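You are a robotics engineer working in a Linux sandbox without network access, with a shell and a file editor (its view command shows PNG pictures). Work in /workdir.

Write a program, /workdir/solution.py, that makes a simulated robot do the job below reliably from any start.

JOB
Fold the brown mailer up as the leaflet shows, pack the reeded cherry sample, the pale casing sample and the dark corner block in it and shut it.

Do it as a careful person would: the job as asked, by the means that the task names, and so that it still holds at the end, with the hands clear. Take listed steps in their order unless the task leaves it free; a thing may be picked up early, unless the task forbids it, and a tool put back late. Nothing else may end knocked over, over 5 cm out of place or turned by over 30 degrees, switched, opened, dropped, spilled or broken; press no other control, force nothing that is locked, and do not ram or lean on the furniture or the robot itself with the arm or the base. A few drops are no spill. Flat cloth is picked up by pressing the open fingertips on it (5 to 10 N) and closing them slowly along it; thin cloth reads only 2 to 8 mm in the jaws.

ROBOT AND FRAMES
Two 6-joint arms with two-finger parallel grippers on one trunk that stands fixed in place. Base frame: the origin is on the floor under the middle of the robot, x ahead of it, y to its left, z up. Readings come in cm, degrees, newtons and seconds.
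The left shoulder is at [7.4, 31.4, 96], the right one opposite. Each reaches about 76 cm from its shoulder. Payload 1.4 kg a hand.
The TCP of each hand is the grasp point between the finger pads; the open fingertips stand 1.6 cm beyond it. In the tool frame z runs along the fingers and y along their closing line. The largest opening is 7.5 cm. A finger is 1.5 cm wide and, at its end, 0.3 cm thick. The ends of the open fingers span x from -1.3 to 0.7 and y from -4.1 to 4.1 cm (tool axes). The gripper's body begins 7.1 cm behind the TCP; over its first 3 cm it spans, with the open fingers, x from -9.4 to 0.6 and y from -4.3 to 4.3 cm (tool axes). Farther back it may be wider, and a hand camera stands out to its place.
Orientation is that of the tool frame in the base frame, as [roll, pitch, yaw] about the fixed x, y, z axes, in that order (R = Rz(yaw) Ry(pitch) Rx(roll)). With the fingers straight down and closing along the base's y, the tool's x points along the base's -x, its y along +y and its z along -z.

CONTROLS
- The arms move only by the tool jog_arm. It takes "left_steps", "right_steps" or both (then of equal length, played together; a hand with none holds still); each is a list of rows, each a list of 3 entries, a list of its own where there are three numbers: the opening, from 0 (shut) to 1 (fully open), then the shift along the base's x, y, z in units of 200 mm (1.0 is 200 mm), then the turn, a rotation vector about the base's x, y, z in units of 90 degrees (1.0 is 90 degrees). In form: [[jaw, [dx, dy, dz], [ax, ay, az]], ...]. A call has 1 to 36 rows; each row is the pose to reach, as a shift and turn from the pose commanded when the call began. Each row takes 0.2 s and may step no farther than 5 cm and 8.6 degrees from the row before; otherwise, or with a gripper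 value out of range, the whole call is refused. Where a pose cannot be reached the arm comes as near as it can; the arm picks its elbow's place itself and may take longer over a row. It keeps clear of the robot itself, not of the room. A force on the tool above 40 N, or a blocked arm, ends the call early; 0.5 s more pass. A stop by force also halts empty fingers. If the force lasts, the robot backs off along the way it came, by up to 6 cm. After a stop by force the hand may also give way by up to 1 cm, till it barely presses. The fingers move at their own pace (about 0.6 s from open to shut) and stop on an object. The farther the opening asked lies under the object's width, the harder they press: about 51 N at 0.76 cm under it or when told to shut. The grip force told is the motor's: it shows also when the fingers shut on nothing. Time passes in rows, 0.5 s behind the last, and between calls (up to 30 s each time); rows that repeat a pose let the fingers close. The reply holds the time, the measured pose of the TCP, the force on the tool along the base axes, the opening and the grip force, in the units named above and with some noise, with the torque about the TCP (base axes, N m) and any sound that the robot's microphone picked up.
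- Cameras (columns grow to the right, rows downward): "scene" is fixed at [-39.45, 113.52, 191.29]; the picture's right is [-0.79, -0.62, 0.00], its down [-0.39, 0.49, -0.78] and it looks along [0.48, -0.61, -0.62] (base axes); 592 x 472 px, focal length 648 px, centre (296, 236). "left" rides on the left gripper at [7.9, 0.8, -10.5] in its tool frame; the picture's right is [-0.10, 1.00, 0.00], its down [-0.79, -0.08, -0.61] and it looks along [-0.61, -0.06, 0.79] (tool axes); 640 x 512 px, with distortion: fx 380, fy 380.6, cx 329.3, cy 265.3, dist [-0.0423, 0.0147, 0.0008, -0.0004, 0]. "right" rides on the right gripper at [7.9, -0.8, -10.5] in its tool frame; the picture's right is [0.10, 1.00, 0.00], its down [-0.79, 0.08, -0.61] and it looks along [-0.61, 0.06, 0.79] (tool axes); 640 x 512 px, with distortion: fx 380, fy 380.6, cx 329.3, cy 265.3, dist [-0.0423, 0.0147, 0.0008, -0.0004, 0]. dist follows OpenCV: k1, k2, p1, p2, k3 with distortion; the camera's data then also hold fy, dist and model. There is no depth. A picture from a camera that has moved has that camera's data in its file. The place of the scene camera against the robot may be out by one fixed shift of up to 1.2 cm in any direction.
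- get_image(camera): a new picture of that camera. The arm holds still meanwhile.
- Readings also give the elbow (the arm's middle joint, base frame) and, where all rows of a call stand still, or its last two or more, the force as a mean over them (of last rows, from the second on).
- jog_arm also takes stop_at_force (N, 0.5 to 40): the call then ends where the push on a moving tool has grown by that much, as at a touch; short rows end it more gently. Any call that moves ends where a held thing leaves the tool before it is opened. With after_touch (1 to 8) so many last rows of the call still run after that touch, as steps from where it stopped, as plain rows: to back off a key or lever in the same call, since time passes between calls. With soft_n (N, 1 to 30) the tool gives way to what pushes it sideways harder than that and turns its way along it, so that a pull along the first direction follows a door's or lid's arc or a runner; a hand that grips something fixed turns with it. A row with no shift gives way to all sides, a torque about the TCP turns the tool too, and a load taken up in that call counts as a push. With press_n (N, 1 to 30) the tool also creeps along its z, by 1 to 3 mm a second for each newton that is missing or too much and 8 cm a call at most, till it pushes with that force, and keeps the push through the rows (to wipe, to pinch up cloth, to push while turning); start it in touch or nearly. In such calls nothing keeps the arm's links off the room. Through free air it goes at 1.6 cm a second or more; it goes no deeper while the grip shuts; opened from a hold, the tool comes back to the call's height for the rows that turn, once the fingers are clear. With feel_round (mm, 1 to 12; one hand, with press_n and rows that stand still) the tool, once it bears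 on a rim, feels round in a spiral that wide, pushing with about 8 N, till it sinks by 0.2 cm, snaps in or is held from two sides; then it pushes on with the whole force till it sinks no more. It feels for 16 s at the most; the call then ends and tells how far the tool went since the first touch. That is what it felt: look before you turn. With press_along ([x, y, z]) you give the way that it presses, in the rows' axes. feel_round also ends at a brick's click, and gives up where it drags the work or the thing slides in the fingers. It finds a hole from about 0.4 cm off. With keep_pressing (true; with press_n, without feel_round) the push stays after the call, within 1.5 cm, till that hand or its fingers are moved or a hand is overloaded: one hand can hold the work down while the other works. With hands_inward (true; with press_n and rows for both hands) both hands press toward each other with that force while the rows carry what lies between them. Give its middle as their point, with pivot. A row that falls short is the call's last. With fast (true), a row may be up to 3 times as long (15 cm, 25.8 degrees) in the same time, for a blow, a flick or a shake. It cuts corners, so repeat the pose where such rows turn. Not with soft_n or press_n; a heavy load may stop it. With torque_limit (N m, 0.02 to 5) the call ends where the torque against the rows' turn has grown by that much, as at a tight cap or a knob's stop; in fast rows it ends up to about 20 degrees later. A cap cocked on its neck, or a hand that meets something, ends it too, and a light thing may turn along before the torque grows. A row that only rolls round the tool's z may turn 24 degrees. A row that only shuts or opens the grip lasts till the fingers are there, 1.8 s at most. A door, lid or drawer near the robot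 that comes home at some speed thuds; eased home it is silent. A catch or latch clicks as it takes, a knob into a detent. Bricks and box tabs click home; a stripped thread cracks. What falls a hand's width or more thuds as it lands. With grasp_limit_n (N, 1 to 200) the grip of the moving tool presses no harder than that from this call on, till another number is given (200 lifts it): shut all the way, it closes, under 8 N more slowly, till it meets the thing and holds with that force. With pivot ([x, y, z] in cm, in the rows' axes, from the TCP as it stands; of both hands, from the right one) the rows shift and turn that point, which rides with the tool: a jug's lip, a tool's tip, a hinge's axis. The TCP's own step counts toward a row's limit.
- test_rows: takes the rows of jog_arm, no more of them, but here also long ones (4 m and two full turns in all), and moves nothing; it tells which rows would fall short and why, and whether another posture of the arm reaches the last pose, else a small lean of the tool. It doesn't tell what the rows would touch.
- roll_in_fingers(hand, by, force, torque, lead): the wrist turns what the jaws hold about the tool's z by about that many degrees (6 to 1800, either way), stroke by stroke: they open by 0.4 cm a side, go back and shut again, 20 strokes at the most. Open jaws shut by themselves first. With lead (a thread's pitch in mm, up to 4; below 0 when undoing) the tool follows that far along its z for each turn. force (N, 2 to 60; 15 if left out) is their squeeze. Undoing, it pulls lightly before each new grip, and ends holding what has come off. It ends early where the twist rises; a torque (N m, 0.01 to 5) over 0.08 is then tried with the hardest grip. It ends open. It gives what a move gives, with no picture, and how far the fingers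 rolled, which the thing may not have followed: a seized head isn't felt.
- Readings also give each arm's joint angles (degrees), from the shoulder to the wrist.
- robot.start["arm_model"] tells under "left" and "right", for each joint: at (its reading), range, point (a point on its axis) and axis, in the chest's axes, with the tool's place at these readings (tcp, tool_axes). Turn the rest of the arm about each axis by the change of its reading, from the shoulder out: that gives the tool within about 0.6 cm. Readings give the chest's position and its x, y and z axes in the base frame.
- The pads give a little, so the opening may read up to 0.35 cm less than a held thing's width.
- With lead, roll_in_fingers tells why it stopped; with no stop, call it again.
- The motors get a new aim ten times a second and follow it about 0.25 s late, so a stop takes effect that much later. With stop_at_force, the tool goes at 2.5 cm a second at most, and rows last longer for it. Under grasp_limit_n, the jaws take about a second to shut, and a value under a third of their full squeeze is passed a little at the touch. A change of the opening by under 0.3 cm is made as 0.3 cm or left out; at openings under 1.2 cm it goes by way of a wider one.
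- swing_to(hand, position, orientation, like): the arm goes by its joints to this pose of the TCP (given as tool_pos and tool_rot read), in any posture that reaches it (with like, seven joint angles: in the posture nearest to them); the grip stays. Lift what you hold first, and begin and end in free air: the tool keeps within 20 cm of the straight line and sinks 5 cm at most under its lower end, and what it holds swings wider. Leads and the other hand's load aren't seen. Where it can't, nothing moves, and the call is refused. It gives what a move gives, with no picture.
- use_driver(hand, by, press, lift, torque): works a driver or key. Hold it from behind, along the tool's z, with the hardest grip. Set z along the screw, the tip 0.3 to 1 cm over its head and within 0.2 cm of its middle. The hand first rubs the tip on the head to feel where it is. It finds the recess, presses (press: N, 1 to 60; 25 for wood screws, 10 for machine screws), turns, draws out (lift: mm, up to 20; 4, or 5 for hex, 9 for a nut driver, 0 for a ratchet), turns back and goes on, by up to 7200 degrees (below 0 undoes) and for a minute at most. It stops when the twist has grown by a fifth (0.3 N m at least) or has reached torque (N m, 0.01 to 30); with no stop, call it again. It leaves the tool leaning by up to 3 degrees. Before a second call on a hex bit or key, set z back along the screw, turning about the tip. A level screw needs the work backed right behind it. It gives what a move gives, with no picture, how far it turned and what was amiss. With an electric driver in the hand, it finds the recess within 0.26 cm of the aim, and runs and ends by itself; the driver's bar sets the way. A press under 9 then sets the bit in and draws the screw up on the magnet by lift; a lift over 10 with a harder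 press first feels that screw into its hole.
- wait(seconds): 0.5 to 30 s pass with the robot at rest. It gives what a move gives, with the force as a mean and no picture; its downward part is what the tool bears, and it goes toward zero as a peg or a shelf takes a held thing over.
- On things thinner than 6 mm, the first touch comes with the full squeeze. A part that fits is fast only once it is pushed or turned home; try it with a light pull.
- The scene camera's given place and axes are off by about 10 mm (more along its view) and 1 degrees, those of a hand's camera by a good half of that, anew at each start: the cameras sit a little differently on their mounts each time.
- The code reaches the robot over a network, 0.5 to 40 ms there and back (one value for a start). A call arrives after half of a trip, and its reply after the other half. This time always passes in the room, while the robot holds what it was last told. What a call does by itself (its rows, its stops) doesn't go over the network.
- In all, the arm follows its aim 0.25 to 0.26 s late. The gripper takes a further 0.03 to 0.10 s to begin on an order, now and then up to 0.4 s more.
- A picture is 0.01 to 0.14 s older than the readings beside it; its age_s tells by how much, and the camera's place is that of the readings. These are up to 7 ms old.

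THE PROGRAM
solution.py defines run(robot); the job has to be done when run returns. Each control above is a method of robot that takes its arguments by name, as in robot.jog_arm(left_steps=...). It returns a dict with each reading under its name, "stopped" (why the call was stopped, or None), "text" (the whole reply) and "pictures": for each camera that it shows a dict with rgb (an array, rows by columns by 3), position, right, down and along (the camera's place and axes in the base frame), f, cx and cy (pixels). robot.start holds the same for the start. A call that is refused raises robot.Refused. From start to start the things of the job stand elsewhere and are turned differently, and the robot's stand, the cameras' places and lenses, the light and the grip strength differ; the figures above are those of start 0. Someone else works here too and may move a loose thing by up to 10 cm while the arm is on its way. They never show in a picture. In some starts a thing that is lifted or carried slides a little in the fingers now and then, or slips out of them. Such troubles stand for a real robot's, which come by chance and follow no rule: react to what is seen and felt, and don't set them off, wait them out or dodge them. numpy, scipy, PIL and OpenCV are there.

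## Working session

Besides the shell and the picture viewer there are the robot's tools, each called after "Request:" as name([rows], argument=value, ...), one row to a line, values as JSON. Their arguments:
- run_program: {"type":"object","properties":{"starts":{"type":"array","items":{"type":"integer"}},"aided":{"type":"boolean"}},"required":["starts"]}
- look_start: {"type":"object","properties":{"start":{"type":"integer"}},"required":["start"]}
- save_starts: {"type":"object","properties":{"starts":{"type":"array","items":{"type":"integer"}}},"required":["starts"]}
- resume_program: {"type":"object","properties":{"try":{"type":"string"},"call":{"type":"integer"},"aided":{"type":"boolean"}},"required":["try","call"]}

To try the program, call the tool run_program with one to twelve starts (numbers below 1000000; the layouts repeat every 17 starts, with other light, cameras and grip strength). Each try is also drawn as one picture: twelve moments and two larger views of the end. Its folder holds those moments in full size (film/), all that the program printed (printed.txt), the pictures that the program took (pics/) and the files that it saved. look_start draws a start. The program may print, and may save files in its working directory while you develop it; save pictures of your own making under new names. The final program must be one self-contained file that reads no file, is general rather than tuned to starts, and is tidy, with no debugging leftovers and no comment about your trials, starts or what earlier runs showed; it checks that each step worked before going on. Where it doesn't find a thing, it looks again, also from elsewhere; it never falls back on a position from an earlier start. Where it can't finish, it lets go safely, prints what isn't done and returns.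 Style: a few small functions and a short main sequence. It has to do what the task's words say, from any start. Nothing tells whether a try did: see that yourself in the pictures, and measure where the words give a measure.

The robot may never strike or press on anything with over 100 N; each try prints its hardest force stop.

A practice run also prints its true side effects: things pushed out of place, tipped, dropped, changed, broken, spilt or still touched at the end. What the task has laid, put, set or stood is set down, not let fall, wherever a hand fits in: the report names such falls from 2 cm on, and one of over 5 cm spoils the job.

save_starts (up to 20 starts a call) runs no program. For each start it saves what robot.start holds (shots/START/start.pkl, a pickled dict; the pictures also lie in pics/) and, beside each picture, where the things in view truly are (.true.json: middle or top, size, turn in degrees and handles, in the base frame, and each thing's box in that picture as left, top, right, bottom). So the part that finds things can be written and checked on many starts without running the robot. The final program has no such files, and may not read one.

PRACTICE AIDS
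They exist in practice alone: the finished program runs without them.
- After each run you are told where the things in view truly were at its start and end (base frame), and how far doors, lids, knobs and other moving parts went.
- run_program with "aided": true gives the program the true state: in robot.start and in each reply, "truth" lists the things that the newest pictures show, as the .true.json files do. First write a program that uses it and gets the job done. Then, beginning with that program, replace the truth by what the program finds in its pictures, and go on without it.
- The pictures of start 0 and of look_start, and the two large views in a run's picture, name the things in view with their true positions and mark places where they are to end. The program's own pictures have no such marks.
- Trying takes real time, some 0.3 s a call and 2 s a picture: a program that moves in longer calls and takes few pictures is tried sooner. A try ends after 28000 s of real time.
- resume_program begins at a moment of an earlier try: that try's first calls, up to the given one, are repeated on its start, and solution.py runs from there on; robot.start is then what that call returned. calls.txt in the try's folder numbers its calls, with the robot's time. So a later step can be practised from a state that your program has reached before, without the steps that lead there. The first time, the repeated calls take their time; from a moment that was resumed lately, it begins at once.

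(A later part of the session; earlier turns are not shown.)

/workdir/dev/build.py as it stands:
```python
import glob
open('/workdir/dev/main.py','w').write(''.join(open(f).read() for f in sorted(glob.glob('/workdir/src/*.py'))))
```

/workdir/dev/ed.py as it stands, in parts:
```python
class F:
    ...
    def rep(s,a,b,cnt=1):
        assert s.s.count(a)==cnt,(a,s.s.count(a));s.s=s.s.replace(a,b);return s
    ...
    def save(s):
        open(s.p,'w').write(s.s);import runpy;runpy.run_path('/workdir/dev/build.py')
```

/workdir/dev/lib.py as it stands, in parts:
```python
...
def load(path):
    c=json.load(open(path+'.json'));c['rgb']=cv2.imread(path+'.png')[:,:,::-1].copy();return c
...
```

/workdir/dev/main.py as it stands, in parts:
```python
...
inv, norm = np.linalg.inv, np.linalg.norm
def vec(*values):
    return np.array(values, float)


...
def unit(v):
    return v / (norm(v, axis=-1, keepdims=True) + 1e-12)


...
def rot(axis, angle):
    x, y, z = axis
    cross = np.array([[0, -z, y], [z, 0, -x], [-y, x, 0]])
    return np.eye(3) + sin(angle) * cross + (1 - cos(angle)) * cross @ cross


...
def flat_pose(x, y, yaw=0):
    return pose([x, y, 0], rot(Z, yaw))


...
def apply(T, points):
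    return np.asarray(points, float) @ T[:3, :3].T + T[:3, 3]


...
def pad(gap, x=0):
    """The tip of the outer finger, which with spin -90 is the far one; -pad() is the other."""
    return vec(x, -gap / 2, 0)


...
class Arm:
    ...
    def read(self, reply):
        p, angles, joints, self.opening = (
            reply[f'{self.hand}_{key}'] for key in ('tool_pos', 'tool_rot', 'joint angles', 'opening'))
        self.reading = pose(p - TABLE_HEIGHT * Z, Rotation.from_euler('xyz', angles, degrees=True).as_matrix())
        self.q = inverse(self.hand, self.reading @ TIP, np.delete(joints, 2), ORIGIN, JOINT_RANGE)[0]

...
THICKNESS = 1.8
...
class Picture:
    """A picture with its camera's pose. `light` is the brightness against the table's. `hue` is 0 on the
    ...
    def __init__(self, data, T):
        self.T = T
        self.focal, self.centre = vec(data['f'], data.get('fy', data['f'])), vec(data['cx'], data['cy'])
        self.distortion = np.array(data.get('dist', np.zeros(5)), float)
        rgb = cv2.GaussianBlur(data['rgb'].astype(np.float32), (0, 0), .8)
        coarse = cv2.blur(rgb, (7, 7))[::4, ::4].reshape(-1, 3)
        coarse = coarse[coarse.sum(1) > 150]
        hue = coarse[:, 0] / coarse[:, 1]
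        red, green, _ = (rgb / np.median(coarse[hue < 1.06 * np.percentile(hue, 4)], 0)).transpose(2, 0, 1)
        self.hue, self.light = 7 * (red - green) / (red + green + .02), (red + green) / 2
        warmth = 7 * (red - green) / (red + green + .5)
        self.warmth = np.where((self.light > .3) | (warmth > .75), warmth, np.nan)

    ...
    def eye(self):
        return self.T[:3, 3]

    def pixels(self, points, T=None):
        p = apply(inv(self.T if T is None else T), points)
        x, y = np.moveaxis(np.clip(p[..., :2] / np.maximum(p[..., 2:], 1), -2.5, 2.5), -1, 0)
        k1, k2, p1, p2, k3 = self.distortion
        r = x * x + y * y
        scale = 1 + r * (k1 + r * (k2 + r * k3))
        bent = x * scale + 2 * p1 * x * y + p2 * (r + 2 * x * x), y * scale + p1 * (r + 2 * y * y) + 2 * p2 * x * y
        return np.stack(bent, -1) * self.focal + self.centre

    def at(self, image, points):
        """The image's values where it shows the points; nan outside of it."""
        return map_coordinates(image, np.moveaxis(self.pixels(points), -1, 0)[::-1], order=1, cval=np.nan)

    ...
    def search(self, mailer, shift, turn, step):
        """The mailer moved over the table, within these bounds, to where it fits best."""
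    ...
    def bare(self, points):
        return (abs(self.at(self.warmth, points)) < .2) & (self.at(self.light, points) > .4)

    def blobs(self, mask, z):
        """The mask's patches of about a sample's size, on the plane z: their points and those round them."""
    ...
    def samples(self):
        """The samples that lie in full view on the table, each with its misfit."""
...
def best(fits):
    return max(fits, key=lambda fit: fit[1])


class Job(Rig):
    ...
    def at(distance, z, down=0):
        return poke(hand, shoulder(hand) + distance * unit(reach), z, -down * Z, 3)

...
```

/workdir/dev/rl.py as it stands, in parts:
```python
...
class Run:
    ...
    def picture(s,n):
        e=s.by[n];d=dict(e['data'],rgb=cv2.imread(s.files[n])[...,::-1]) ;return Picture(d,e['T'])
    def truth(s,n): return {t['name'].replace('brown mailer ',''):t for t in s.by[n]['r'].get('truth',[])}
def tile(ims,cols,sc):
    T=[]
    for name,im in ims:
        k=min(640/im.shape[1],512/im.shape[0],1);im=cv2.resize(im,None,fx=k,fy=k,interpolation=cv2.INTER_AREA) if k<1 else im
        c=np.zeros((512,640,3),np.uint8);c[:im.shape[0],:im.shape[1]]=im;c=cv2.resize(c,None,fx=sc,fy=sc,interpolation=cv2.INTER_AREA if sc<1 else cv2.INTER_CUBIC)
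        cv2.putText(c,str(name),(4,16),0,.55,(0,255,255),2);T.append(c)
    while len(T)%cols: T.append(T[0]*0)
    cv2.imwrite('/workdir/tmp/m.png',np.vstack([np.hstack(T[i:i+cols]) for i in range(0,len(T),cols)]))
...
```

View /workdir/tmp/m1.png

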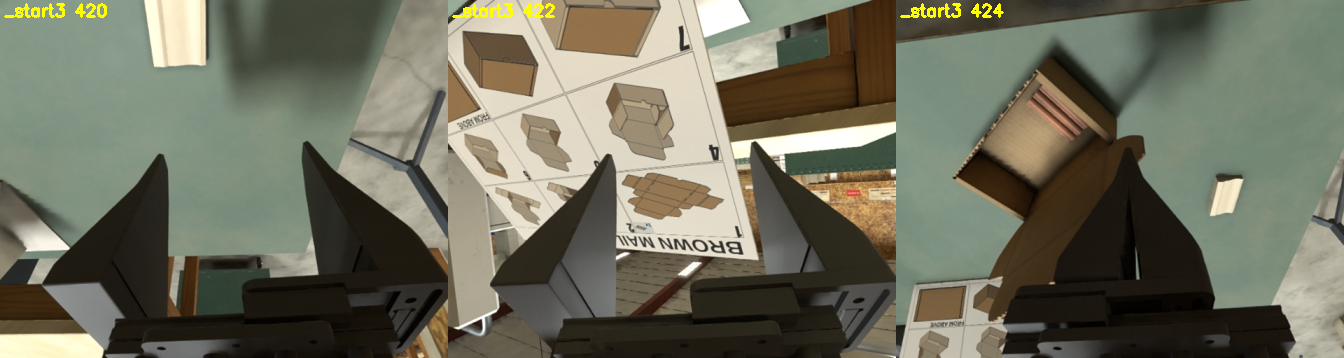

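View /workdir/tmp/m2.png

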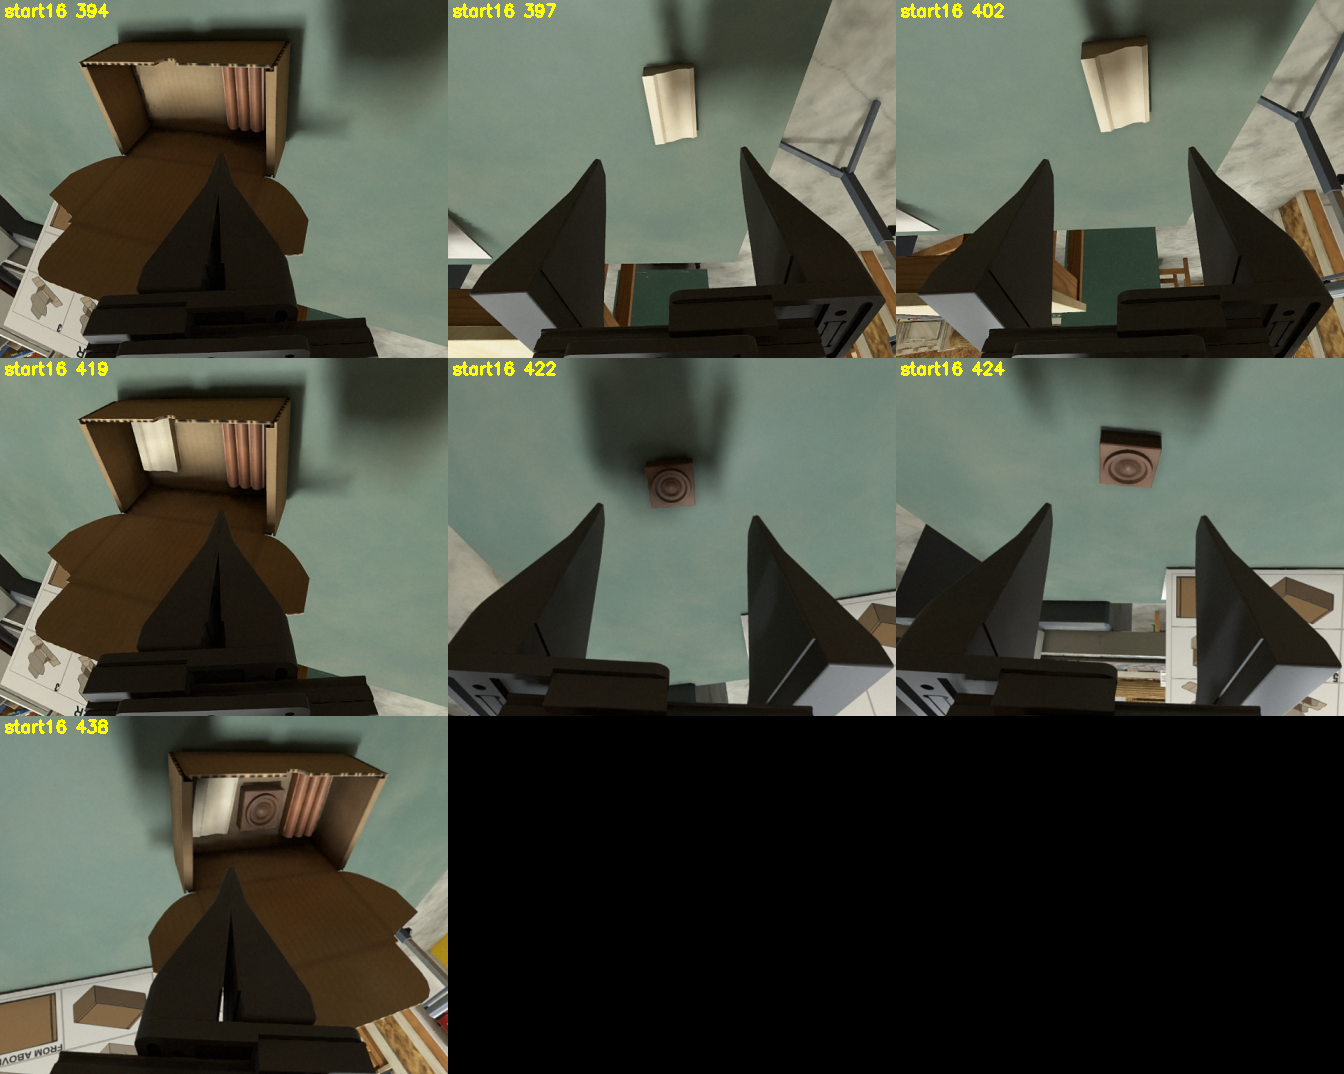

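```bash
cd /workdir && cat dev/rl.py; cat dev/drv.py; ls runs | tail -32 | tr '\n' ' '
```

```text
"""offline access to a run made with drv.py"""
import sys,glob,pickle,json,os;sys.path.insert(0,'/workdir/dev')
from main import *
np.set_printoptions(precision=1,suppress=True,linewidth=250)
def folder(r):
    r=str(r).split(':');return sorted(glob.glob('/workdir/runs/%03d_%s'%(int(r[0]),'start'+r[1] if len(r)>1 else '*')))[0]
class Run:
    def __init__(s,r):
        s.d=folder(r);s.log,s.fits=pickle.load(open(s.d+'/log.pkl','rb'));s.by={e['n']:e for e in s.log}
        ns=[e['n'] for e in s.log if e['name']=='get_image'];fs=sorted(glob.glob(s.d+'/pics/*.png'),key=lambda f:int(os.path.basename(f).split('_')[0]))
        s.files=dict(zip(ns,fs[len(fs)-len(ns):]))
    def picture(s,n):
        e=s.by[n];d=dict(e['data'],rgb=cv2.imread(s.files[n])[...,::-1]) ;return Picture(d,e['T'])
    def truth(s,n): return {t['name'].replace('brown mailer ',''):t for t in s.by[n]['r'].get('truth',[])}
def tile(ims,cols,sc):
    T=[]
    for name,im in ims:
        k=min(640/im.shape[1],512/im.shape[0],1);im=cv2.resize(im,None,fx=k,fy=k,interpolation=cv2.INTER_AREA) if k<1 else im
        c=np.zeros((512,640,3),np.uint8);c[:im.shape[0],:im.shape[1]]=im;c=cv2.resize(c,None,fx=sc,fy=sc,interpolation=cv2.INTER_AREA if sc<1 else cv2.INTER_CUBIC)
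        cv2.putText(c,str(name),(4,16),0,.55,(0,255,255),2);T.append(c)
    while len(T)%cols: T.append(T[0]*0)
    cv2.imwrite('/workdir/tmp/m.png',np.vstack([np.hstack(T[i:i+cols]) for i in range(0,len(T),cols)]))
def overlay(p,im,m,col=(255,0,255)):
    im=im.copy()
    for x,y in p.pixels(p.silhouette(m)[1]): cv2.circle(im,(int(round(x)),int(round(y))),1,col,-1)
    return im
if __name__=='__main__':  # rl.py COLS SCALE RUN:START items [RUN:START items]...   item: n, lo-hi, fN; suffix o = overlay of last fit
    ims=[]
    for a in sys.argv[3:]:
        if ':' in a: R=Run(a);continue
        if a[0]=='f': ims+=[(a,cv2.imread(f)) for f in glob.glob(R.d+'/film/%02d_*.png'%int(a[1:]))];continue
        o=a.endswith('o');lo,hi=(list(map(int,a.rstrip('o').split('-')))*2)[:2]
        for n,f in R.files.items():
            if lo<=n<=hi:
                im=cv2.imread(f);F=[x for x in R.fits if x[0]==n]
                if o and F: p=R.picture(n);p.T=F[-1][1];im=overlay(p,im,max(F,key=lambda x:x[4][1])[4][0])
                ims.append((f'{os.path.basename(R.d)[-7:]} {n}',im))
    tile(ims,int(sys.argv[1]),float(sys.argv[2]));print(len(ims))
"""dev wrapper: runs steps of dev/main.py, logs truth against estimates, writes checkpoints"""
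import sys,pickle,time,traceback,os,re
sys.path.insert(0,'/workdir/dev')
import main as M
from main import *
np.set_printoptions(precision=1,suppress=True,linewidth=250)
class Spy:
    def __init__(s,robot,n=0,truth=None):
        s.r=robot;s.n=n;s.truth=truth or {};s.fresh={};s.log=[];s.Refused=robot.Refused;s.start=robot.start;s.t=0;s.f=open('log.txt','w');s.job=None;s.take('start',{},robot.start)
    def say(s,*a): print(f'#{s.n} t{s.t:.0f}',*a,file=s.f,flush=True)
    def take(s,name,kw,r):
        s.t=r.get('t',s.t);s.last=r
        if 'truth' in r: s.fresh={t['name'].replace('brown mailer ',''):t for t in r['truth']};s.truth.update(s.fresh)
        if r.get('heard'): s.say('HEARD',r['heard'])
        if r.get('stopped'): s.say('STOPPED',r['stopped'])
        s.log.append(dict(n=s.n,name=name,kw=kw,r={k:v for k,v in r.items() if k not in('pictures','arm_model')},goal={h:(a.tip(a.goal),a.point,a.push,a.errors) for h,a in s.job.arms.items()} if s.job else None))
        if name=='get_image':
            c=kw['camera'];d=r['pictures'][c];a=s.job.arms.get(c);s.log[-1].update(data={k:v for k,v in d.items() if k!='rgb'})
            if a and c+'_tool_pos' in r: a.read(r)
            s.log[-1]['T']=a.camera(a.q) if a else camera_pose(d)
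    def __getattr__(s,name):
        def call(**kw):
            s.n+=1
            try: r=getattr(s.r,name)(**kw)
            except s.r.Refused as e: s.say('REFUSED',e);raise
            s.take(name,kw,r);return r
        return call
    def angles(s): return ' '.join(f"{''.join(w[0] for w in k.split())}={t['now']:.0f}" for k,t in sorted(s.fresh.items()) if 'now' in t and abs(t['now'])>1.5)
    def where(s):
        t=s.fresh.get('brown mailer');return f"box{t['centre']} y{t['yaw']:.0f} t{t['tilt']}" if t else 'box?'
def estimate(m):
    F=m.frames()[0];return f"est{F[:3,3]} y{bearing(F[:,0]):.1f} "+' '.join(f"{''.join(w[0] for w in k.split())}={v:.0f}" for k,v in m.folds.items())
def drive(robot,steps,resume=None,patch=None):
    t0=time.time()
    if resume:
        job,n,truth=pickle.load(open(f'/workdir/runs/{resume}.pkl','rb'));spy=job.robot=Spy(robot,n,truth)
    else: spy=Spy(robot);job=Job(spy)
    spy.job=job;shares=[];fits=[]
    def hook(owner,name,after):
        f=getattr(owner,name)
        def g(*a,**k):
            try: r=f(*a,**k)
            except Trouble as e: spy.say('  trouble in',name,e);raise
            after(a,r);return r
        setattr(owner,name,g)
    def fitted(a,r): shares.append(round(r[1],2));fits.append((spy.n,a[0].T,a[1],a[2:],r))
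    hook(Picture,'fit',fitted)
    def seen(a,r): spy.say('see',a[1],a[2:],(np.array(shares)*100).round(),'\n     ',estimate(job.mailer),'\n     ',spy.where(),spy.angles());shares.clear()
    hook(Job,'see',seen)
    hook(Picture,'scan',lambda a,r:spy.say('scan',a[2],r))
    hook(M,'let_go',lambda a,r:spy.say('let_go',a[1]))
    hook(Rig,'move',lambda a,r:0)
    def cal(a,r):
        spy.say('cal',r,np.array(shares)*100,'tips',len(a[2]),estimate(job.mailer),spy.where());shares.clear()
        for h,arm in job.arms.items(): spy.say('   ',h,arm.errors)
    hook(M,'fit_errors',cal)
    def noted(a,r): spy.say('samples',[f"{n.split()[0]} {s.place} e{s.place-spy.truth[n]['centre'][:2]} {wrap(s.heading-spy.truth[n]['yaw']-90,90):.0f}" if n in spy.truth else n for n,s in r.items()])
    hook(Job,'note_samples',noted)
    for n in('pick_up','parking_place','pull_closer'): hook(M,n,lambda a,r,n=n:spy.say(n,a[1],r))
    for n in getattr(M,'TRACE',TRACE):
        if hasattr(M,n): hook(M,n,lambda a,r,n=n:spy.say('done',n,r if isinstance(r,(bool,float,np.bool_)) else '',[round(x.opening,2) for x in job.arms.values()]))
    if patch: patch(job,spy)
    try:
        for name,f in steps:
            f(job);spy.say('STEP',name,f'real {time.time()-t0:.0f}');print(name,spy.n,end='; ')
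            job.robot=None;pickle.dump((job,spy.n,spy.truth),open(name+'.pkl','wb'));job.robot=spy
    except Exception as e:
        print('FAIL',spy.n,repr(e)[:300]);spy.say(traceback.format_exc())
    print(f'real {time.time()-t0:.0f} sim {spy.t:.0f}');pickle.dump((spy.log,fits),open('log.pkl','wb'))
TRACE='lift_edge pinch_base flip_base overfold_back straighten_back lock_inner_wall place_in_box lies_in_box take_lid crease_tuck shut_lid'.split()
def steps(first=None,last=None):
    S=[(n,getattr(M,n)) for n in 'survey make_room fold_back_wall fold_front_wall fold_right_side fold_left_side pack_samples fold_wings close_box'.split()];N=[n for n,_ in S]
    return S[N.index(first) if first else 0:N.index(last)+1 if last else None]
091_start5 091_start7 092_start10 093_start7 094_start1 094_start17 094_start2 094_start3 095_start17 096_start17 097_start2 098_start2 099_start2 100_start2 101_start4 101_start8 102_start11 102_start12 102_start13 102_start9 103_start10 103_start15 103_start16 103_start3 104_start0 104_start15 104_start16 104_start3 105_start15 105_start16 105_start19 105_start3 
```

```bash
cd /workdir && cat > dev/pickeval.py <<'EOF'
"""for each pick: sightings in the last look, and the true grasp offset (box-corrected)"""
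from rl import *
import re
start=pickle.load(open('/workdir/shots/16/start.pkl','rb'))
ims=[]
for key in '94:1 94:17 94:2 102:9 102:11 102:12 102:13 103:10 103:15 103:16 104:0 104:15 104:16 105:15 105:16 105:19 105:3'.split():
    R=Run(key);txt=open(R.d+'/log.txt').read();n0=int(re.search(r'#(\d+) t\d+ STEP fold_left',txt).group(1))
    for n,name,h in re.findall(r"#(\d+) t\d+ pick_up (.*) \('(\w+)'",txt):
        n=int(n)
        if n<n0: continue
        m=max(k for k in R.files if k<n);p=R.picture(m)
        S=sorted([(mis,s) for mis,nm,s in p.samples() if nm==name],key=lambda e:e[0])
        ends=[int(k) for k in re.findall(r'#(\d+) t\d+ done lies_in_box',txt) if int(k)>n]
        t=R.truth(ends[0]);b=t.get('brown mailer')
        if not b or name not in t: continue
        q=apply(inv(flat_pose(*b['centre'][:2],b['yaw'])),t[name]['centre'])
        d=unit(S[0][1].place-p.eye[:2]) if S else 0
        print(key,m,name[:5],f'box {q[0]:.1f},{q[1]:+.1f}',' '.join(f'[{mis:.2f} {(s.place-S[0][1].place)@d:+.1f}]' for mis,s in S))
        if name[0]=='p':
            c=p.pixels(np.r_[S[0][1].place,1]).astype(int);im=cv2.imread(R.files[m]);ims.append((f'{key} {q[1]:+.1f}',cv2.resize(np.pad(im,((80,80),(100,100),(0,0)))[c[1]:c[1]+160,c[0]:c[0]+200],None,fx=3.2,fy=3.2)))
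tile(ims,6,.36)
EOF
python dev/pickeval.py
```

```text
94:1 368 reede box -47.2,+2.1 
94:1 385 reede box -5.1,+0.0 [0.33 +0.0] [0.36 +0.2]
94:1 408 pale  box 5.6,+0.3 Traceback (most recent call last):
  File "/workdir/dev/pickeval.py", line 20, in <module>
    c=p.pixels(np.r_[S[0][1].place,1]).astype(int);im=cv2.imread(R.files[m]);ims.append((f'{key} {q[1]:+.1f}',cv2.resize(np.pad(im,((80,80),(100,100),(0,0)))[c[1]:c[1]+160,c[0]:c[0]+200],None,fx=3.2,fy=3.2)))
                     ~^^^
IndexError: list index out of range
```

View /workdir/tmp/m.png

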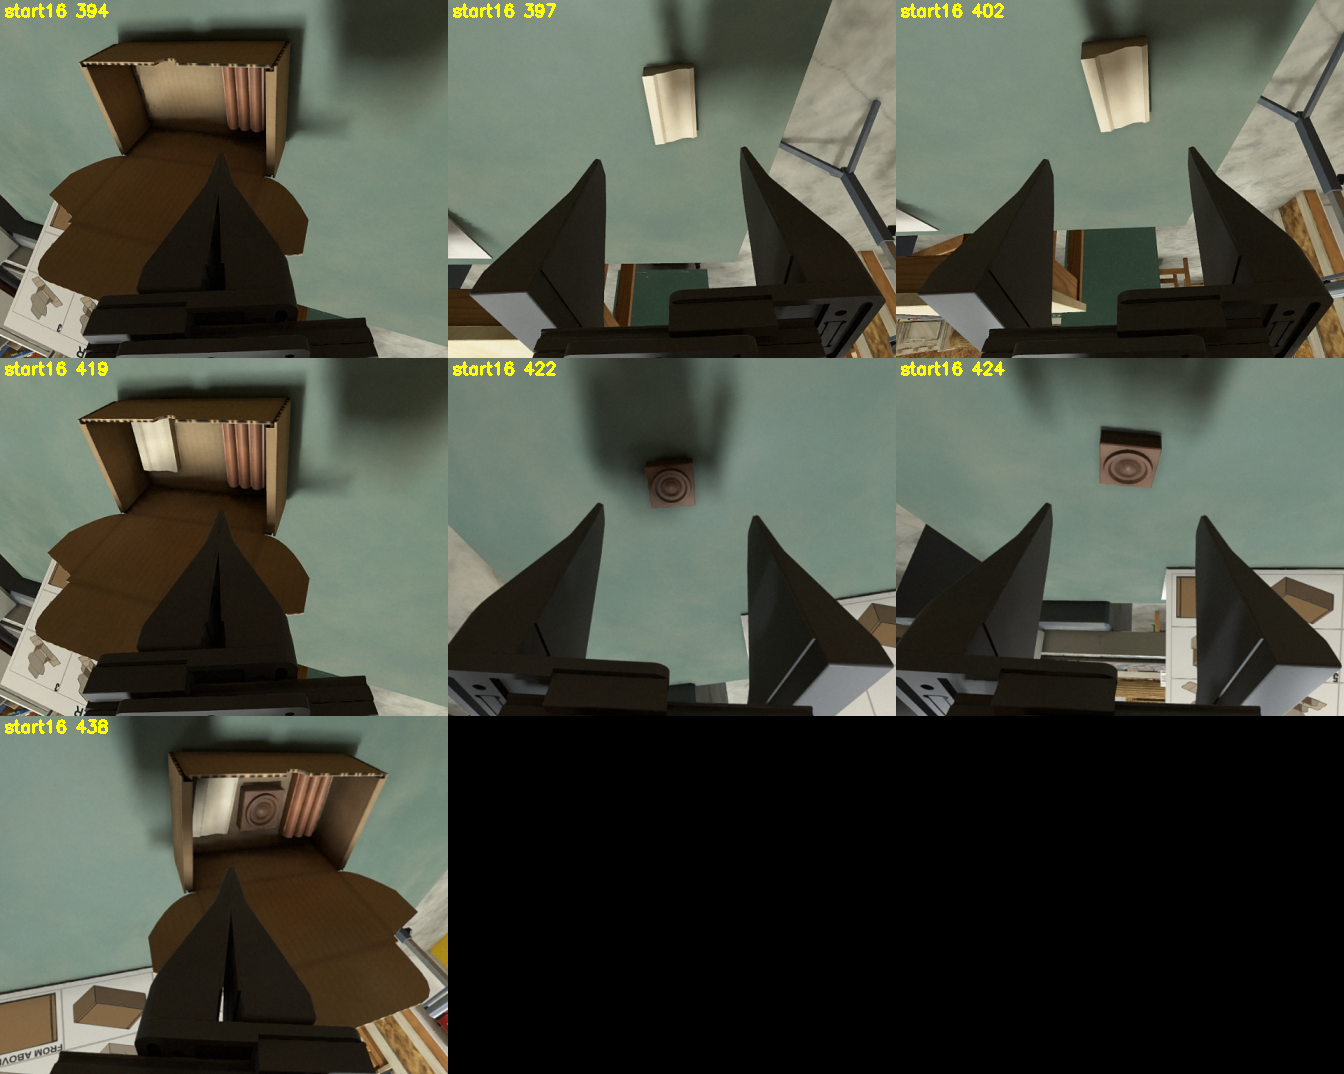

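```bash
cd /workdir && sed -i "s/c=p.pixels(np.r_\[S\[0\]\[1\].place,1\])/c=p.pixels(np.r_[R.truth(m).get(name,t[name])['centre'][:2],1])/" dev/pickeval.py && sed -i "s/print(key,m,name\[:5\]/print(key,m,name[:5],R.truth(m).get(name,t[name])['centre'][:2]/" dev/pickeval.py && python dev/pickeval.py
```

```text
94:1 368 reede [46.3, 45.9] box -47.2,+2.1 
94:1 385 reede [46.0, 46.5] box -5.1,+0.0 [0.33 +0.0] [0.36 +0.2]
94:1 408 pale  [41.5, 52.8] box 5.6,+0.3 
94:1 432 dark  [46.3, -45.4] box 0.3,-0.4 [0.24 +0.0] [0.63 -0.2]
94:17 371 reede [46.0, 46.1] box -5.5,+0.2 [0.14 +0.0] [0.54 -0.2]
94:17 389 pale  [46.2, 54.1] box 5.3,+0.2 [0.26 +0.0] [0.69 -0.1]
94:17 407 dark  [46.6, -45.5] box 0.1,-0.4 [0.19 +0.0] [0.98 -0.2]
94:2 344 reede [57.3, 28.7] box -5.7,-0.0 
94:2 369 pale  [57.9, 36.7] box 5.3,-0.3 
94:2 389 dark  [37.6, -54.4] box 0.3,-0.2 [0.42 +0.0] [0.81 -0.2]
102:9 345 reede [56.7, 42.7] box -5.4,-0.4 
102:9 364 pale  [57.9, 33.9] box 5.4,+0.0 
102:9 389 dark  [52.6, -50.3] box 0.4,-0.4 [0.24 +0.0] [0.59 -0.2]
102:11 355 reede [30.6, 53.1] box -5.4,-0.3 [0.22 +0.0] [0.42 -0.1]
102:11 367 reede [38.6, 51.8] box -5.4,-0.3 
102:11 387 pale  [45.8, 45.7] box 5.7,+0.2 
102:11 409 dark  [40.5, -46.7] box 0.4,-0.1 [0.32 +0.0] [0.74 -0.2]
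102:12 360 reede [42.6, 52.7] box -5.2,+0.0 [0.32 +0.0] [0.58 -0.2]
102:12 377 pale  [46.8, 45.9] box 5.3,+0.2 [0.74 +0.0]
102:12 396 dark  [46.9, -45.9] box 0.3,-0.1 [0.19 +0.0] [0.78 -0.2]
102:13 366 reede [65.6, 35.2] box -5.3,+1.2 
102:13 380 reede [58.7, 37.6] box -5.3,+1.2 
102:13 398 pale  [57.3, 28.6] box 5.2,+0.2 
102:13 416 dark  [37.9, -52.2] box 0.1,-0.3 [0.15 +0.0] [0.71 -0.2]
103:10 395 reede [46.1, 46.3] box -5.4,+0.2 
103:10 417 pale  [50.9, 53.3] box 5.3,+0.2 
103:10 443 dark  [63.2, -39.9] box 0.3,-0.1 [0.34 +0.0] [0.67 -0.2]
103:15 414 reede [57.9, 33.8] box -5.4,+0.8 
103:15 435 pale  [56.3, 42.6] box 5.2,-0.2 
103:15 468 dark  [32.3, -44.8] box 0.3,-0.0 [1.10 +0.0]
103:16 381 reede [58.1, 42.7] box -5.5,+0.2 [0.07 +0.0] [0.67 -0.2]
103:16 402 pale  [59.7, 34.9] box 5.6,-1.5 
103:16 425 dark  [48.1, -45.9] box 0.4,-0.2 [0.30 +0.0] [0.71 -0.2]
104:0 361 reede [46.1, 46.1] box -5.7,-0.3 [0.21 +0.0] [0.49 -0.3]
104:0 383 pale  [45.5, 53.8] box 5.2,+0.1 [0.17 +0.0] [0.51 -0.2]
104:0 402 dark  [46.4, -45.3] box 0.3,-0.4 [0.30 +0.0] [0.72 -0.2]
104:15 397 reede [57.7, 33.8] box -5.4,+0.8 
104:15 434 pale  [50.3, 42.7] box 5.4,+0.1 [0.16 +0.0]
104:15 456 dark  [36.3, -53.6] box 0.2,-0.5 [0.22 +0.0] [0.60 -0.2]
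104:16 374 reede [58.0, 42.6] box -5.5,-1.6 
104:16 397 pale  [60.0, 33.7] box 5.4,-1.7 
104:16 419 dark  [48.2, -46.0] box 0.3,-0.3 [0.26 +0.0] [0.65 -0.3]
105:15 400 reede [57.7, 33.9] box -5.4,+0.8 
105:15 424 pale  [56.3, 42.5] box 5.2,+0.3 
105:15 444 dark  [36.3, -53.6] box -0.0,-0.7 [0.21 +0.0] [0.61 -0.2]
105:16 376 reede [58.0, 42.7] box -5.4,-0.5 
105:16 402 pale  [59.6, 34.7] box 5.4,-1.6 
105:16 424 dark  [47.9, -45.9] box 0.3,-0.3 [0.26 +0.0] [0.67 -0.2]
105:19 363 reede [59.2, 28.7] box -5.5,-0.6 [0.19 +0.0] [0.57 -0.2]
105:19 385 pale  [57.2, 36.5] box 5.7,-0.2 
105:19 409 dark  [37.6, -54.4] box 0.4,-0.4 [0.23 +0.0] [0.85 -0.1]
105:3 383 reede [55.6, 42.2] box -5.3,-0.2 
105:3 407 pale  [57.0, 33.5] box -29.2,+5.9 [0.70 +0.0]Traceback (most recent call last):
  File "/workdir/dev/pickeval.py", line 14, in <module>
    t=R.truth(ends[0]);b=t.get('brown mailer')
              ~~~~^^^
IndexError: list index out of range
```

View /workdir/tmp/m.png

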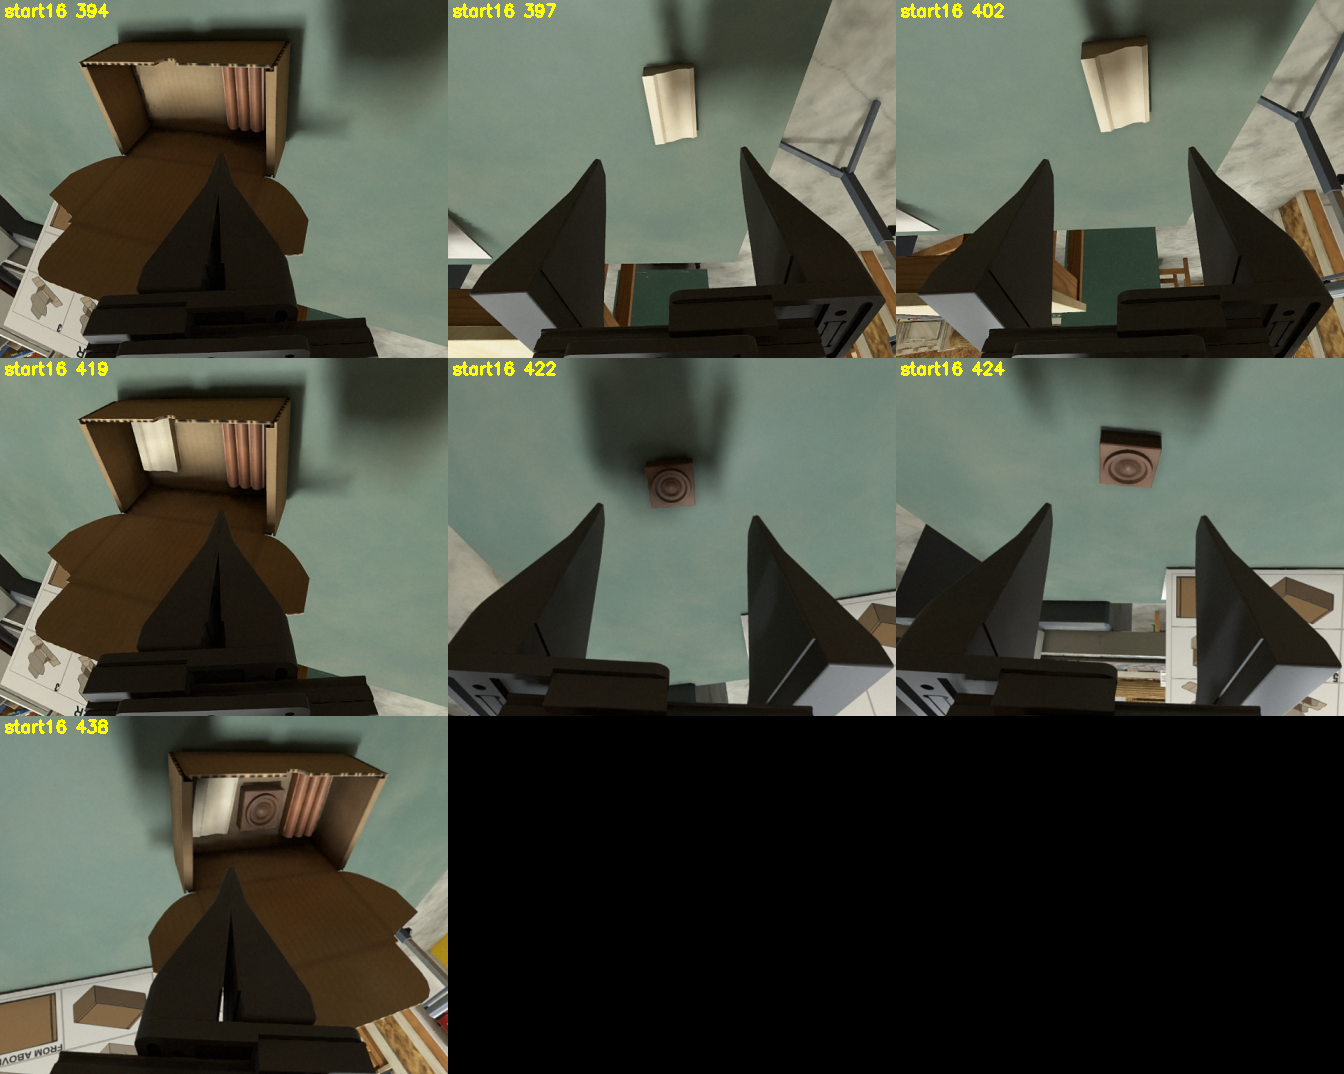

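```bash
cd /workdir && cat > dev/blobdbg.py <<'EOF'
from rl import *
for a in sys.argv[1:]:
    if ':' in a: R=Run(a);continue
    self=R.picture(int(a));print(R.d[-11:],a,'eye',self.eye)
    _, labels = cv2.connectedComponents(cv2.erode((self.light < .3).astype(np.uint8), np.ones((5, 5))))
    clear = cv2.dilate((np.isin(labels, labels[-1]) & (labels > 0)).astype(np.uint8), np.ones((11, 11))) == 0
    bright = (self.light > 1.4) & (self.hue < .75)
    for mask, lowest, doubt in ((self.hue > .3) | bright, 0, 0), (self.hue > 1.15, .3, .3), (bright, 1.2, .4):
        for inside, ring in self.blobs(mask & clear, (lowest + THICKNESS) / 2):
            hue, table = np.median(self.at(self.hue, inside)), self.bare(ring).mean()
            place, sides, angle = cv2.minAreaRect(inside[:, :2].astype(np.float32))
            slant = (place - self.eye[:2]) / self.eye[2] * (THICKNESS - lowest)
            print('  ',lowest,vec(*place),'raw',vec(*sides),'slant',abs(slant @ rot(Z, angle)[:2, :2]),f'hue {hue:.2f} table {table:.2f} n {len(inside)}')
EOF
python dev/blobdbg.py 105:16 376 397 402 105:15 400 424 102:13 380 398 103:10 395 417 105:3 420; grep -n "samples\b" runs/105_start16/log.txt | tail -8 | cut -c1-200
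```

```text
105_start16 376 eye [40.1 41.8 17. ]
   0.3 [73.2 33.8] raw [ 6.1 14.6] slant [1.  2.8] hue 1.42 table 0.00 n 2265
   0.3 [57.1 35.3] raw [8.8 5.3] slant [1.4 0.7] hue 1.27 table 0.00 n 1904
   0.3 [55.6 43.3] raw [8.9 4.6] slant [1.4 0.1] hue 2.34 table 0.00 n 1770
105_start16 397 eye [43.8 35.2 23.8]
   0 [58.9 35.1] raw [9.  4.8] slant [1.1 0.1] hue 0.62 table 0.89 n 1841
   0 [74.5 46.2] raw [8.8 2.7] slant [2.4 0.4] hue 0.35 table 0.36 n 667
   1.2 [59. 35.] raw [7.6 4.5] slant [0.4 0. ] hue 0.60 table 0.64 n 1059
105_start16 402 eye [42.6 34.8 17. ]
   0.3 [74.2 24. ] raw [ 5.5 13.2] slant [1.  2.8] hue 1.32 table 0.00 n 1835
   0.3 [57.2 34.9] raw [8.7 4.6] slant [1.3 0.1] hue 1.34 table 0.00 n 1684
   0.3 [55.5 48.2] raw [9.6 3.9] slant [1.3 1. ] hue 1.18 table 0.00 n 1222
   0.3 [67.6 58.8] raw [27.3  2.7] slant [3.  0.4] hue 1.19 table 0.00 n 2358
   1.2 [59.  42.1] raw [ 7.7 11.8] slant [0.3 0.6] hue 0.72 table 0.00 n 2577
105_start15 400 eye [39.8 32.4 16.8]
   0.3 [73.9 24.1] raw [ 5.  12.1] slant [1. 3.] hue 1.27 table 0.00 n 1595
   0.3 [57.1 34.2] raw [9.2 4.6] slant [1.6 0. ] hue 2.36 table 0.00 n 1823
   0.3 [55.7 42.6] raw [9.1 4.7] slant [1.6 0.7] hue 1.34 table 0.00 n 1753
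105_start15 424 eye [39.5 40.1 16.9]
   0.3 [73.5 35.4] raw [ 4.6 11.5] slant [0.9 2.9] hue 1.30 table 0.00 n 1392
   0.3 [55.7 42.9] raw [9.1 4.5] slant [1.5 0. ] hue 1.34 table 0.00 n 1720
   0.3 [51.6 50.9] raw [8.6 8. ] slant [1.1 0.9] hue 1.20 table 0.00 n 2292
102_start13 380 eye [41.8 35.2 16.6]
   0.3 [73.3 27.4] raw [ 6.1 14.6] slant [1.  2.8] hue 1.35 table 0.00 n 2246
   0.3 [56.5 29.3] raw [4.9 8.7] slant [0.5 1.3] hue 1.24 table 0.00 n 1768
   0.3 [57.8 38.2] raw [9.  4.6] slant [1.5 0. ] hue 2.26 table 0.00 n 1771
   0.3 [72.5 54.7] raw [19.7  6.4] slant [3.2 0.6] hue 1.48 table 0.00 n 2767
   0.3 [57.3 54. ] raw [8.4 3.7] slant [2.1 0.7] hue 1.16 table 0.00 n 891
102_start13 398 eye [41.3 29.6 16.6]
   0.3 [74.9 -6.4] raw [6.6 5.8] slant [3.2 3. ] hue 1.23 table 0.00 n 1163
   0.3 [74.  15.3] raw [ 6.9 16.4] slant [1.1 3. ] hue 1.27 table 0.00 n 2817
   0.3 [56.7 29.3] raw [4.4 8.7] slant [0.  1.4] hue 1.27 table 0.00 n 1651
   0.3 [73.9 42.1] raw [12.9  3.7] slant [3. 1.] hue 1.40 table 0.00 n 1260
   0.3 [73.3 53.1] raw [13.2  4.9] slant [3.6 0.3] hue 1.17 table 0.00 n 1970
103_start10 395 eye [30.6 44.8 17. ]
   0.3 [76.9 14.2] raw [12.   1.8] slant [2.7 4.1] hue 1.20 table 0.00 n 956
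   0.3 [46.  46.2] raw [9.  4.6] slant [1.4 0.1] hue 2.34 table 0.00 n 1775
   0.3 [70.3 57.6] raw [18.   6.4] slant [3.7 0.2] hue 1.17 table 0.00 n 3199
   1.2 [75.3 38.4] raw [4.8 5.1] slant [0.2 1.6] hue 0.70 table 0.00 n 899
103_start10 417 eye [35.9 51.5 17. ]
   0.3 [51.3 53.4] raw [9.1 4.5] slant [1.4 0.1] hue 1.27 table 0.00 n 1672
   0.3 [73.2 65.7] raw [10.3  3.8] slant [3.5 0.3] hue 1.16 table 0.00 n 1172
   1.2 [74.  50.8] raw [10.2  7.7] slant [0.  1.3] hue 0.72 table 0.00 n 1979
/105_start3 420 eye [43.3 33.3 24.6]
   0 [73.   0.2] raw [7.5 9.8] slant [2.4 2.2] hue 0.59 table 0.25 n 2010
   0 [51.1 29.2] raw [4.8 5. ] slant [0.3 0.6] hue 0.59 table 0.69 n 1044
   1.2 [50.8 29.2] raw [4.5 4.8] slant [0.1 0.2] hue 0.59 table 0.64 n 946
24:#83 t113 samples ['pale [57.1 35. ] e[-2.5  0.3] 0', 'reeded [55.5 43. ] e[-2.5  0.3] -0']
117:#372 t704 samples ['pale [57.9 35.4] e[-1.7  0.7] 1', 'reeded [56.2 43.5] e[-1.8  0.8] 0']
118:#376 t707 samples []
125:#397 t741 samples ['pale [58.9 35.1] e[-0.7  0.4] 0']
126:#402 t745 samples []
133:#422 t777 samples ['dark [ 45.2 -46.2] e[-2.7 -0.3] 0']
134:#424 t779 samples ['dark [ 45.9 -46.2] e[-2.  -0.3] -0']
141:#449 t842 STEP pack_samples real 1282
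```

```bash
cd /workdir && cat dev/ed.py && cp dev/main.py dev/main_105.py && python - <<'EOF'
import sys;sys.path.insert(0,'dev')
from ed import F
F('b').rep("""        coarse = cv2.blur(rgb, (7, 7))[::4, ::4].reshape(-1, 3)
        coarse = coarse[coarse.sum(1) > 150]
        hue = coarse[:, 0] / coarse[:, 1]
        red, green, _ = (rgb / np.median(coarse[hue < 1.06 * np.percentile(hue, 4)], 0)).transpose(2, 0, 1)
""","""        red, green, _ = (rgb / self.table_colour(rgb)).transpose(2, 0, 1)
""").rep("""    def pixels(self, points, T=None):
""","""    def table_colour(self, rgb):
        \"\"\"The colour of the greenest lit pixels among those that show the middle of the table.\"\"\"
        pixels = np.dstack(np.mgrid[:rgb.shape[0]:4, :rgb.shape[1]:4][::-1])
        rays = np.insert((pixels - self.centre) / self.focal, 2, 1, 2) @ self.T[:3, :3].T
        places = self.eye + rays * self.eye[2] / np.maximum(-rays[..., 2:], .01)
        colours = cv2.blur(rgb, (7, 7))[::4, ::4]
        lit, inside = colours.sum(2) > 150, (abs(places[..., :2] - (44, 0)) < (26, 62)).all(2)
        colours = colours[lit & inside if (lit & inside).sum() > 300 else lit]
        hue = colours[:, 0] / colours[:, 1]
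        return np.median(colours[hue < 1.06 * np.percentile(hue, 4)], 0)

    def pixels(self, points, T=None):
""").save()
EOF
cat > dev/colcmp.py <<'EOF'
from rl import *
import main_105 as O
from multiprocessing import Pool
def one(key):
    R=Run(key);out=[]
    for n,f in R.files.items():
        e=R.by[n];rgb=cv2.imread(f)[...,::-1];a=R.picture(n);b=O.Picture(dict(e['data'],rgb=rgb),e['T'])
        out.append((n,np.median(a.hue-b.hue),np.median(a.light/np.maximum(b.light,1e-3))))
    o=np.array(out);return key+f' n={len(o)} '+' '.join(f'{int(n)}:{h:+.2f}/{l:.2f}' for n,h,l in o if abs(h)>.06 or abs(l-1)>.1)
if __name__=='__main__':
    for s in Pool(4).map(one,sys.argv[1:]): print(s)
EOF
python dev/colcmp.py 94:1 94:17 94:2 102:9 102:11 102:12 102:13 103:10 104:0 105:15 105:16 105:19 105:3 91:5 91:7
```

```text
class F:
    def __init__(s,name):
        import glob;s.p=glob.glob(f'/workdir/src/{name}*.py')[0];s.s=open(s.p).read()
    def rep(s,a,b,cnt=1):
        assert s.s.count(a)==cnt,(a,s.s.count(a));s.s=s.s.replace(a,b);return s
    def between(s,a,b,new):
        i=s.s.index(a);j=s.s.index(b,i) if b else len(s.s);s.s=s.s[:i]+new+s.s[j:];return s
    def save(s):
        open(s.p,'w').write(s.s);import runpy;runpy.run_path('/workdir/dev/build.py')
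94:1 n=81 368:-0.62/0.42 408:-0.59/0.43
94:17 n=79 
94:2 n=76 48:-0.67/0.43 54:-0.65/0.44 344:-0.67/0.43 369:-0.68/0.43
102:9 n=73 345:-0.68/0.43 364:-0.63/0.44
102:11 n=79 49:-0.60/0.41 345:-0.68/0.42 367:-0.66/0.43 387:-0.64/0.42
102:12 n=77 
102:13 n=83 43:-0.64/0.43 346:-0.62/0.42 350:-0.65/0.43 356:-0.62/0.42 360:-0.65/0.42 366:-0.62/0.43 376:-0.64/0.42 380:-0.63/0.43 398:-0.63/0.43
103:10 n=83 395:-0.70/0.42 417:-0.66/0.41
104:0 n=77 62:-0.72/0.44
105:15 n=90 36:-0.09/0.92 74:-0.68/0.41 395:-0.70/0.41 400:-0.71/0.41 424:-0.73/0.41
105:16 n=84 47:-0.66/0.40 376:-0.69/0.40 402:-0.69/0.40
105:19 n=79 49:-0.66/0.41 57:-0.66/0.42 385:-0.69/0.41
105:3 n=90 383:-0.65/0.39 440:-0.60/0.41
91:5 n=78 58:-0.66/0.42 331:-0.64/0.43 352:-0.68/0.43 358:-0.63/0.44
91:7 n=56 46:-0.64/0.42 72:-0.66/0.41 84:-0.64/0.41
```

```bash
cd /workdir && cat > dev/sighteval.py <<'EOF'
"""all sightings in the pictures that were used for samples: false ones, misses in last looks, and offsets"""
from rl import *
import re
from multiprocessing import Pool
def one(key):
    R=Run(key);txt=open(R.d+'/log.txt').read();out=[]
    ns=[int(n) for n in re.findall(r'#(\d+) t\d+ samples',txt)];n0=int(re.search(r'#(\d+) t\d+ STEP survey',txt).group(1))
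    picks={max(k for k in R.files if k<int(n)):nm for n,nm in re.findall(r"#(\d+) t\d+ pick_up (.*) \('",txt)}
    for n in R.files:
        if n not in ns and n>n0: continue
        p=R.picture(n);t=R.truth(n);S=sorted(p.samples(),key=lambda e:e[0]);best={}
        for mis,nm,s in S: best.setdefault(nm,(mis,s))
        for nm,(mis,s) in best.items():
            if nm not in t or norm(s.place-t[nm]['centre'][:2])>(4.5 if n>n0 else 8): out.append(f'FALSE {n} {nm[:4]} {s.place} {mis:.2f}')
        if n in picks:
            nm=picks[n];out.append(f"{n}{nm[0]} "+(f"{best[nm][0]:.1f}{best[nm][1].place-t[nm]['centre'][:2]}" if nm in best else 'MISS'))
    return key+' '+' | '.join(out)
if __name__=='__main__':
    for s in Pool(4).map(one,sys.argv[1:]): print(s)
EOF
python dev/sighteval.py 94:1 94:17 94:2 102:9 102:11 102:12 102:13 103:10 104:0 105:15 105:16 105:19 105:3 91:5 91:7
```

```text
94:1 FALSE 10 pale [72.6 11.9] 0.87 | FALSE 18 dark [28.9 17.9] 1.33 | 37r 0.3[-0.6 -0.1] | 53d 0.3[-0.6 -0.1] | 71p 0.2[-0.6  0.2] | 368r 0.4[-0.5  0.2] | 385r 0.3[-0.6  0.2] | 408p 0.4[-0.5  0.3] | 432d 0.2[-0.4 -0.4]
94:17 FALSE 16 dark [45.4 42.5] 1.13 | 36r 0.3[-0.3 -0.3] | 50d 0.3[-0.6 -0.3] | 64p 0.6[-0.2 -0.8] | 371r 0.1[-0.1  0.1] | 389p 0.3[-0.1  0.2] | 407d 0.2[-0.2 -0.5]
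94:2 FALSE 10 pale [74.5  6.5] 0.72 | FALSE 23 dark [64.3 22.7] 1.34 | 36p 0.1[-0.5  0.5] | 54r 0.2[-0.7  0.1] | 344r 0.2[-0.7  0. ] | 369p 0.3[-0.7  0.4] | 389d 0.4[-0.6 -0.4]
102:9 32r 0.2[-1.  0.] | 48p 0.2[-0.8  0.4] | 345r 0.4[-1.   0.3] | 364p 0.2[-0.5  0.2] | 389d 0.2[-0.5 -0.6]
102:11 FALSE 5 pale [74.5 14.4] 1.49 | FALSE 8 pale [ 74.7 -22.4] 0.98 | FALSE 23 pale [ 73.8 -10.9] 1.48 | 36p 0.3[0.1 0.2] | FALSE 49 pale [64.9 21.7] 1.27 | 53r 0.2[-0.1  0.1] | 355r 0.2[0.1 0.1] | 367r 0.2[-0.1  0.3] | 387p 0.2[0.1 0.3] | 409d 0.3[ 0.2 -0.3]
102:12 37p 0.9[-1.   0.3] | 50d 0.3[-0.9  0. ] | 64r 0.4[-0.7  0.2] | 360r 0.3[-0.7  0.4] | 377p 0.7[-0.6  0.3] | 396d 0.2[-0.8 -0.3]
102:13 34r 0.5[-0.7  0.4] | FALSE 43 pale [73.4 26.9] 0.88 | 51p 0.3[-0.6  0.2] | 366r 0.3[-0.4  0.8] | 380r 0.3[-0.7  0.7] | 398p 0.2[-0.5  0.6] | 416d 0.2[-0.3 -0.1]
103:10 FALSE 12 dark [44.5 29.8] 1.17 | 32r 0.2[-0.2 -0.5] | 46p 0.2[-0.1 -0.3] | FALSE 56 dark [47.1 45.9] 0.51 | FALSE 62 pale [74.5 60.3] 0.36 | FALSE 62 dark [47.1 45.9] 1.37 | 395r 0.1[ 0.1 -0.1] | 417p 0.4[0.6 0.2] | FALSE 437 pale [74.1 60.4] 1.26 | 443d 0.3[-0.3 -1.2]
104:0 36r 0.3[-0.2 -0.3] | 50d 0.3[-0.6 -0.4] | 66p 0.2[ 0.1 -0.1] | 361r 0.2[0.1 0. ] | 383p 0.2[0.1 0.2] | 402d 0.3[ 0.  -0.6]
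105:15 FALSE 10 pale [65.9  6.9] 0.81 | FALSE 10 dark [41.1  8.1] 1.24 | FALSE 34 dark [40.9  7.3] 0.69 | 36p 1.2[-0.4 -0.3] | 64r 0.3[-0.4  0.5] | 400r 0.2[-0.4  0.4] | 424p 0.3[-0.4  0.4] | 444d 0.2[-0.5 -0.4]
105:16 36r 0.4[-2.4  0.4] | 47r 0.2[-2.8  0.4] | 61d 0.4[-2.1  0.3] | 74p 0.2[-2.7  0.3] | 376r 0.3[-2.3  0.6] | 402p 0.2[-2.2  0.2] | 424d 0.3[-2.  -0.3]
105:19 FALSE 10 pale [74.9  6. ] 0.69 | 36p 0.1[-0.5  0.3] | 57r 0.1[-0.8  0. ] | 363r 0.2[-0.4  0. ] | 385p 0.2[-0.7  0.5] | 409d 0.2[-0.6 -0.4]
105:3 FALSE 25 reed [26.  14.1] 0.90 | 36r 0.5[0.1 0.5] | 50r 0.3[0.2 0.7] | 67p 0.2[0.4 0.7] | 383r 0.3[0.6 0.7] | 407p 0.9[0.2 0.3] | 427p 0.2[0.6 0.4] | 440p 0.7[0.2 0.3]
91:5 FALSE 5 pale [73.2 41.5] 1.41 | FALSE 12 dark [42.4  7.4] 0.78 | 32r 0.4[ 0.3 -0. ] | 46d 0.2[0.2 0.2] | 331r 0.3[0.3 0.4] | 367p 0.4[0.5 0.3] | 387d 0.3[ 0.5 -0.3]
91:7 FALSE 10 dark [42.3  8.9] 0.88 | FALSE 16 dark [41.9 10.1] 1.16 | 36p 0.2[-0.1 -0.4] | 60r 0.4[ 0.1 -0.6] | 72r 0.3[-0.5 -0.3] | 90d 0.4[-0.3 -0.9]
```

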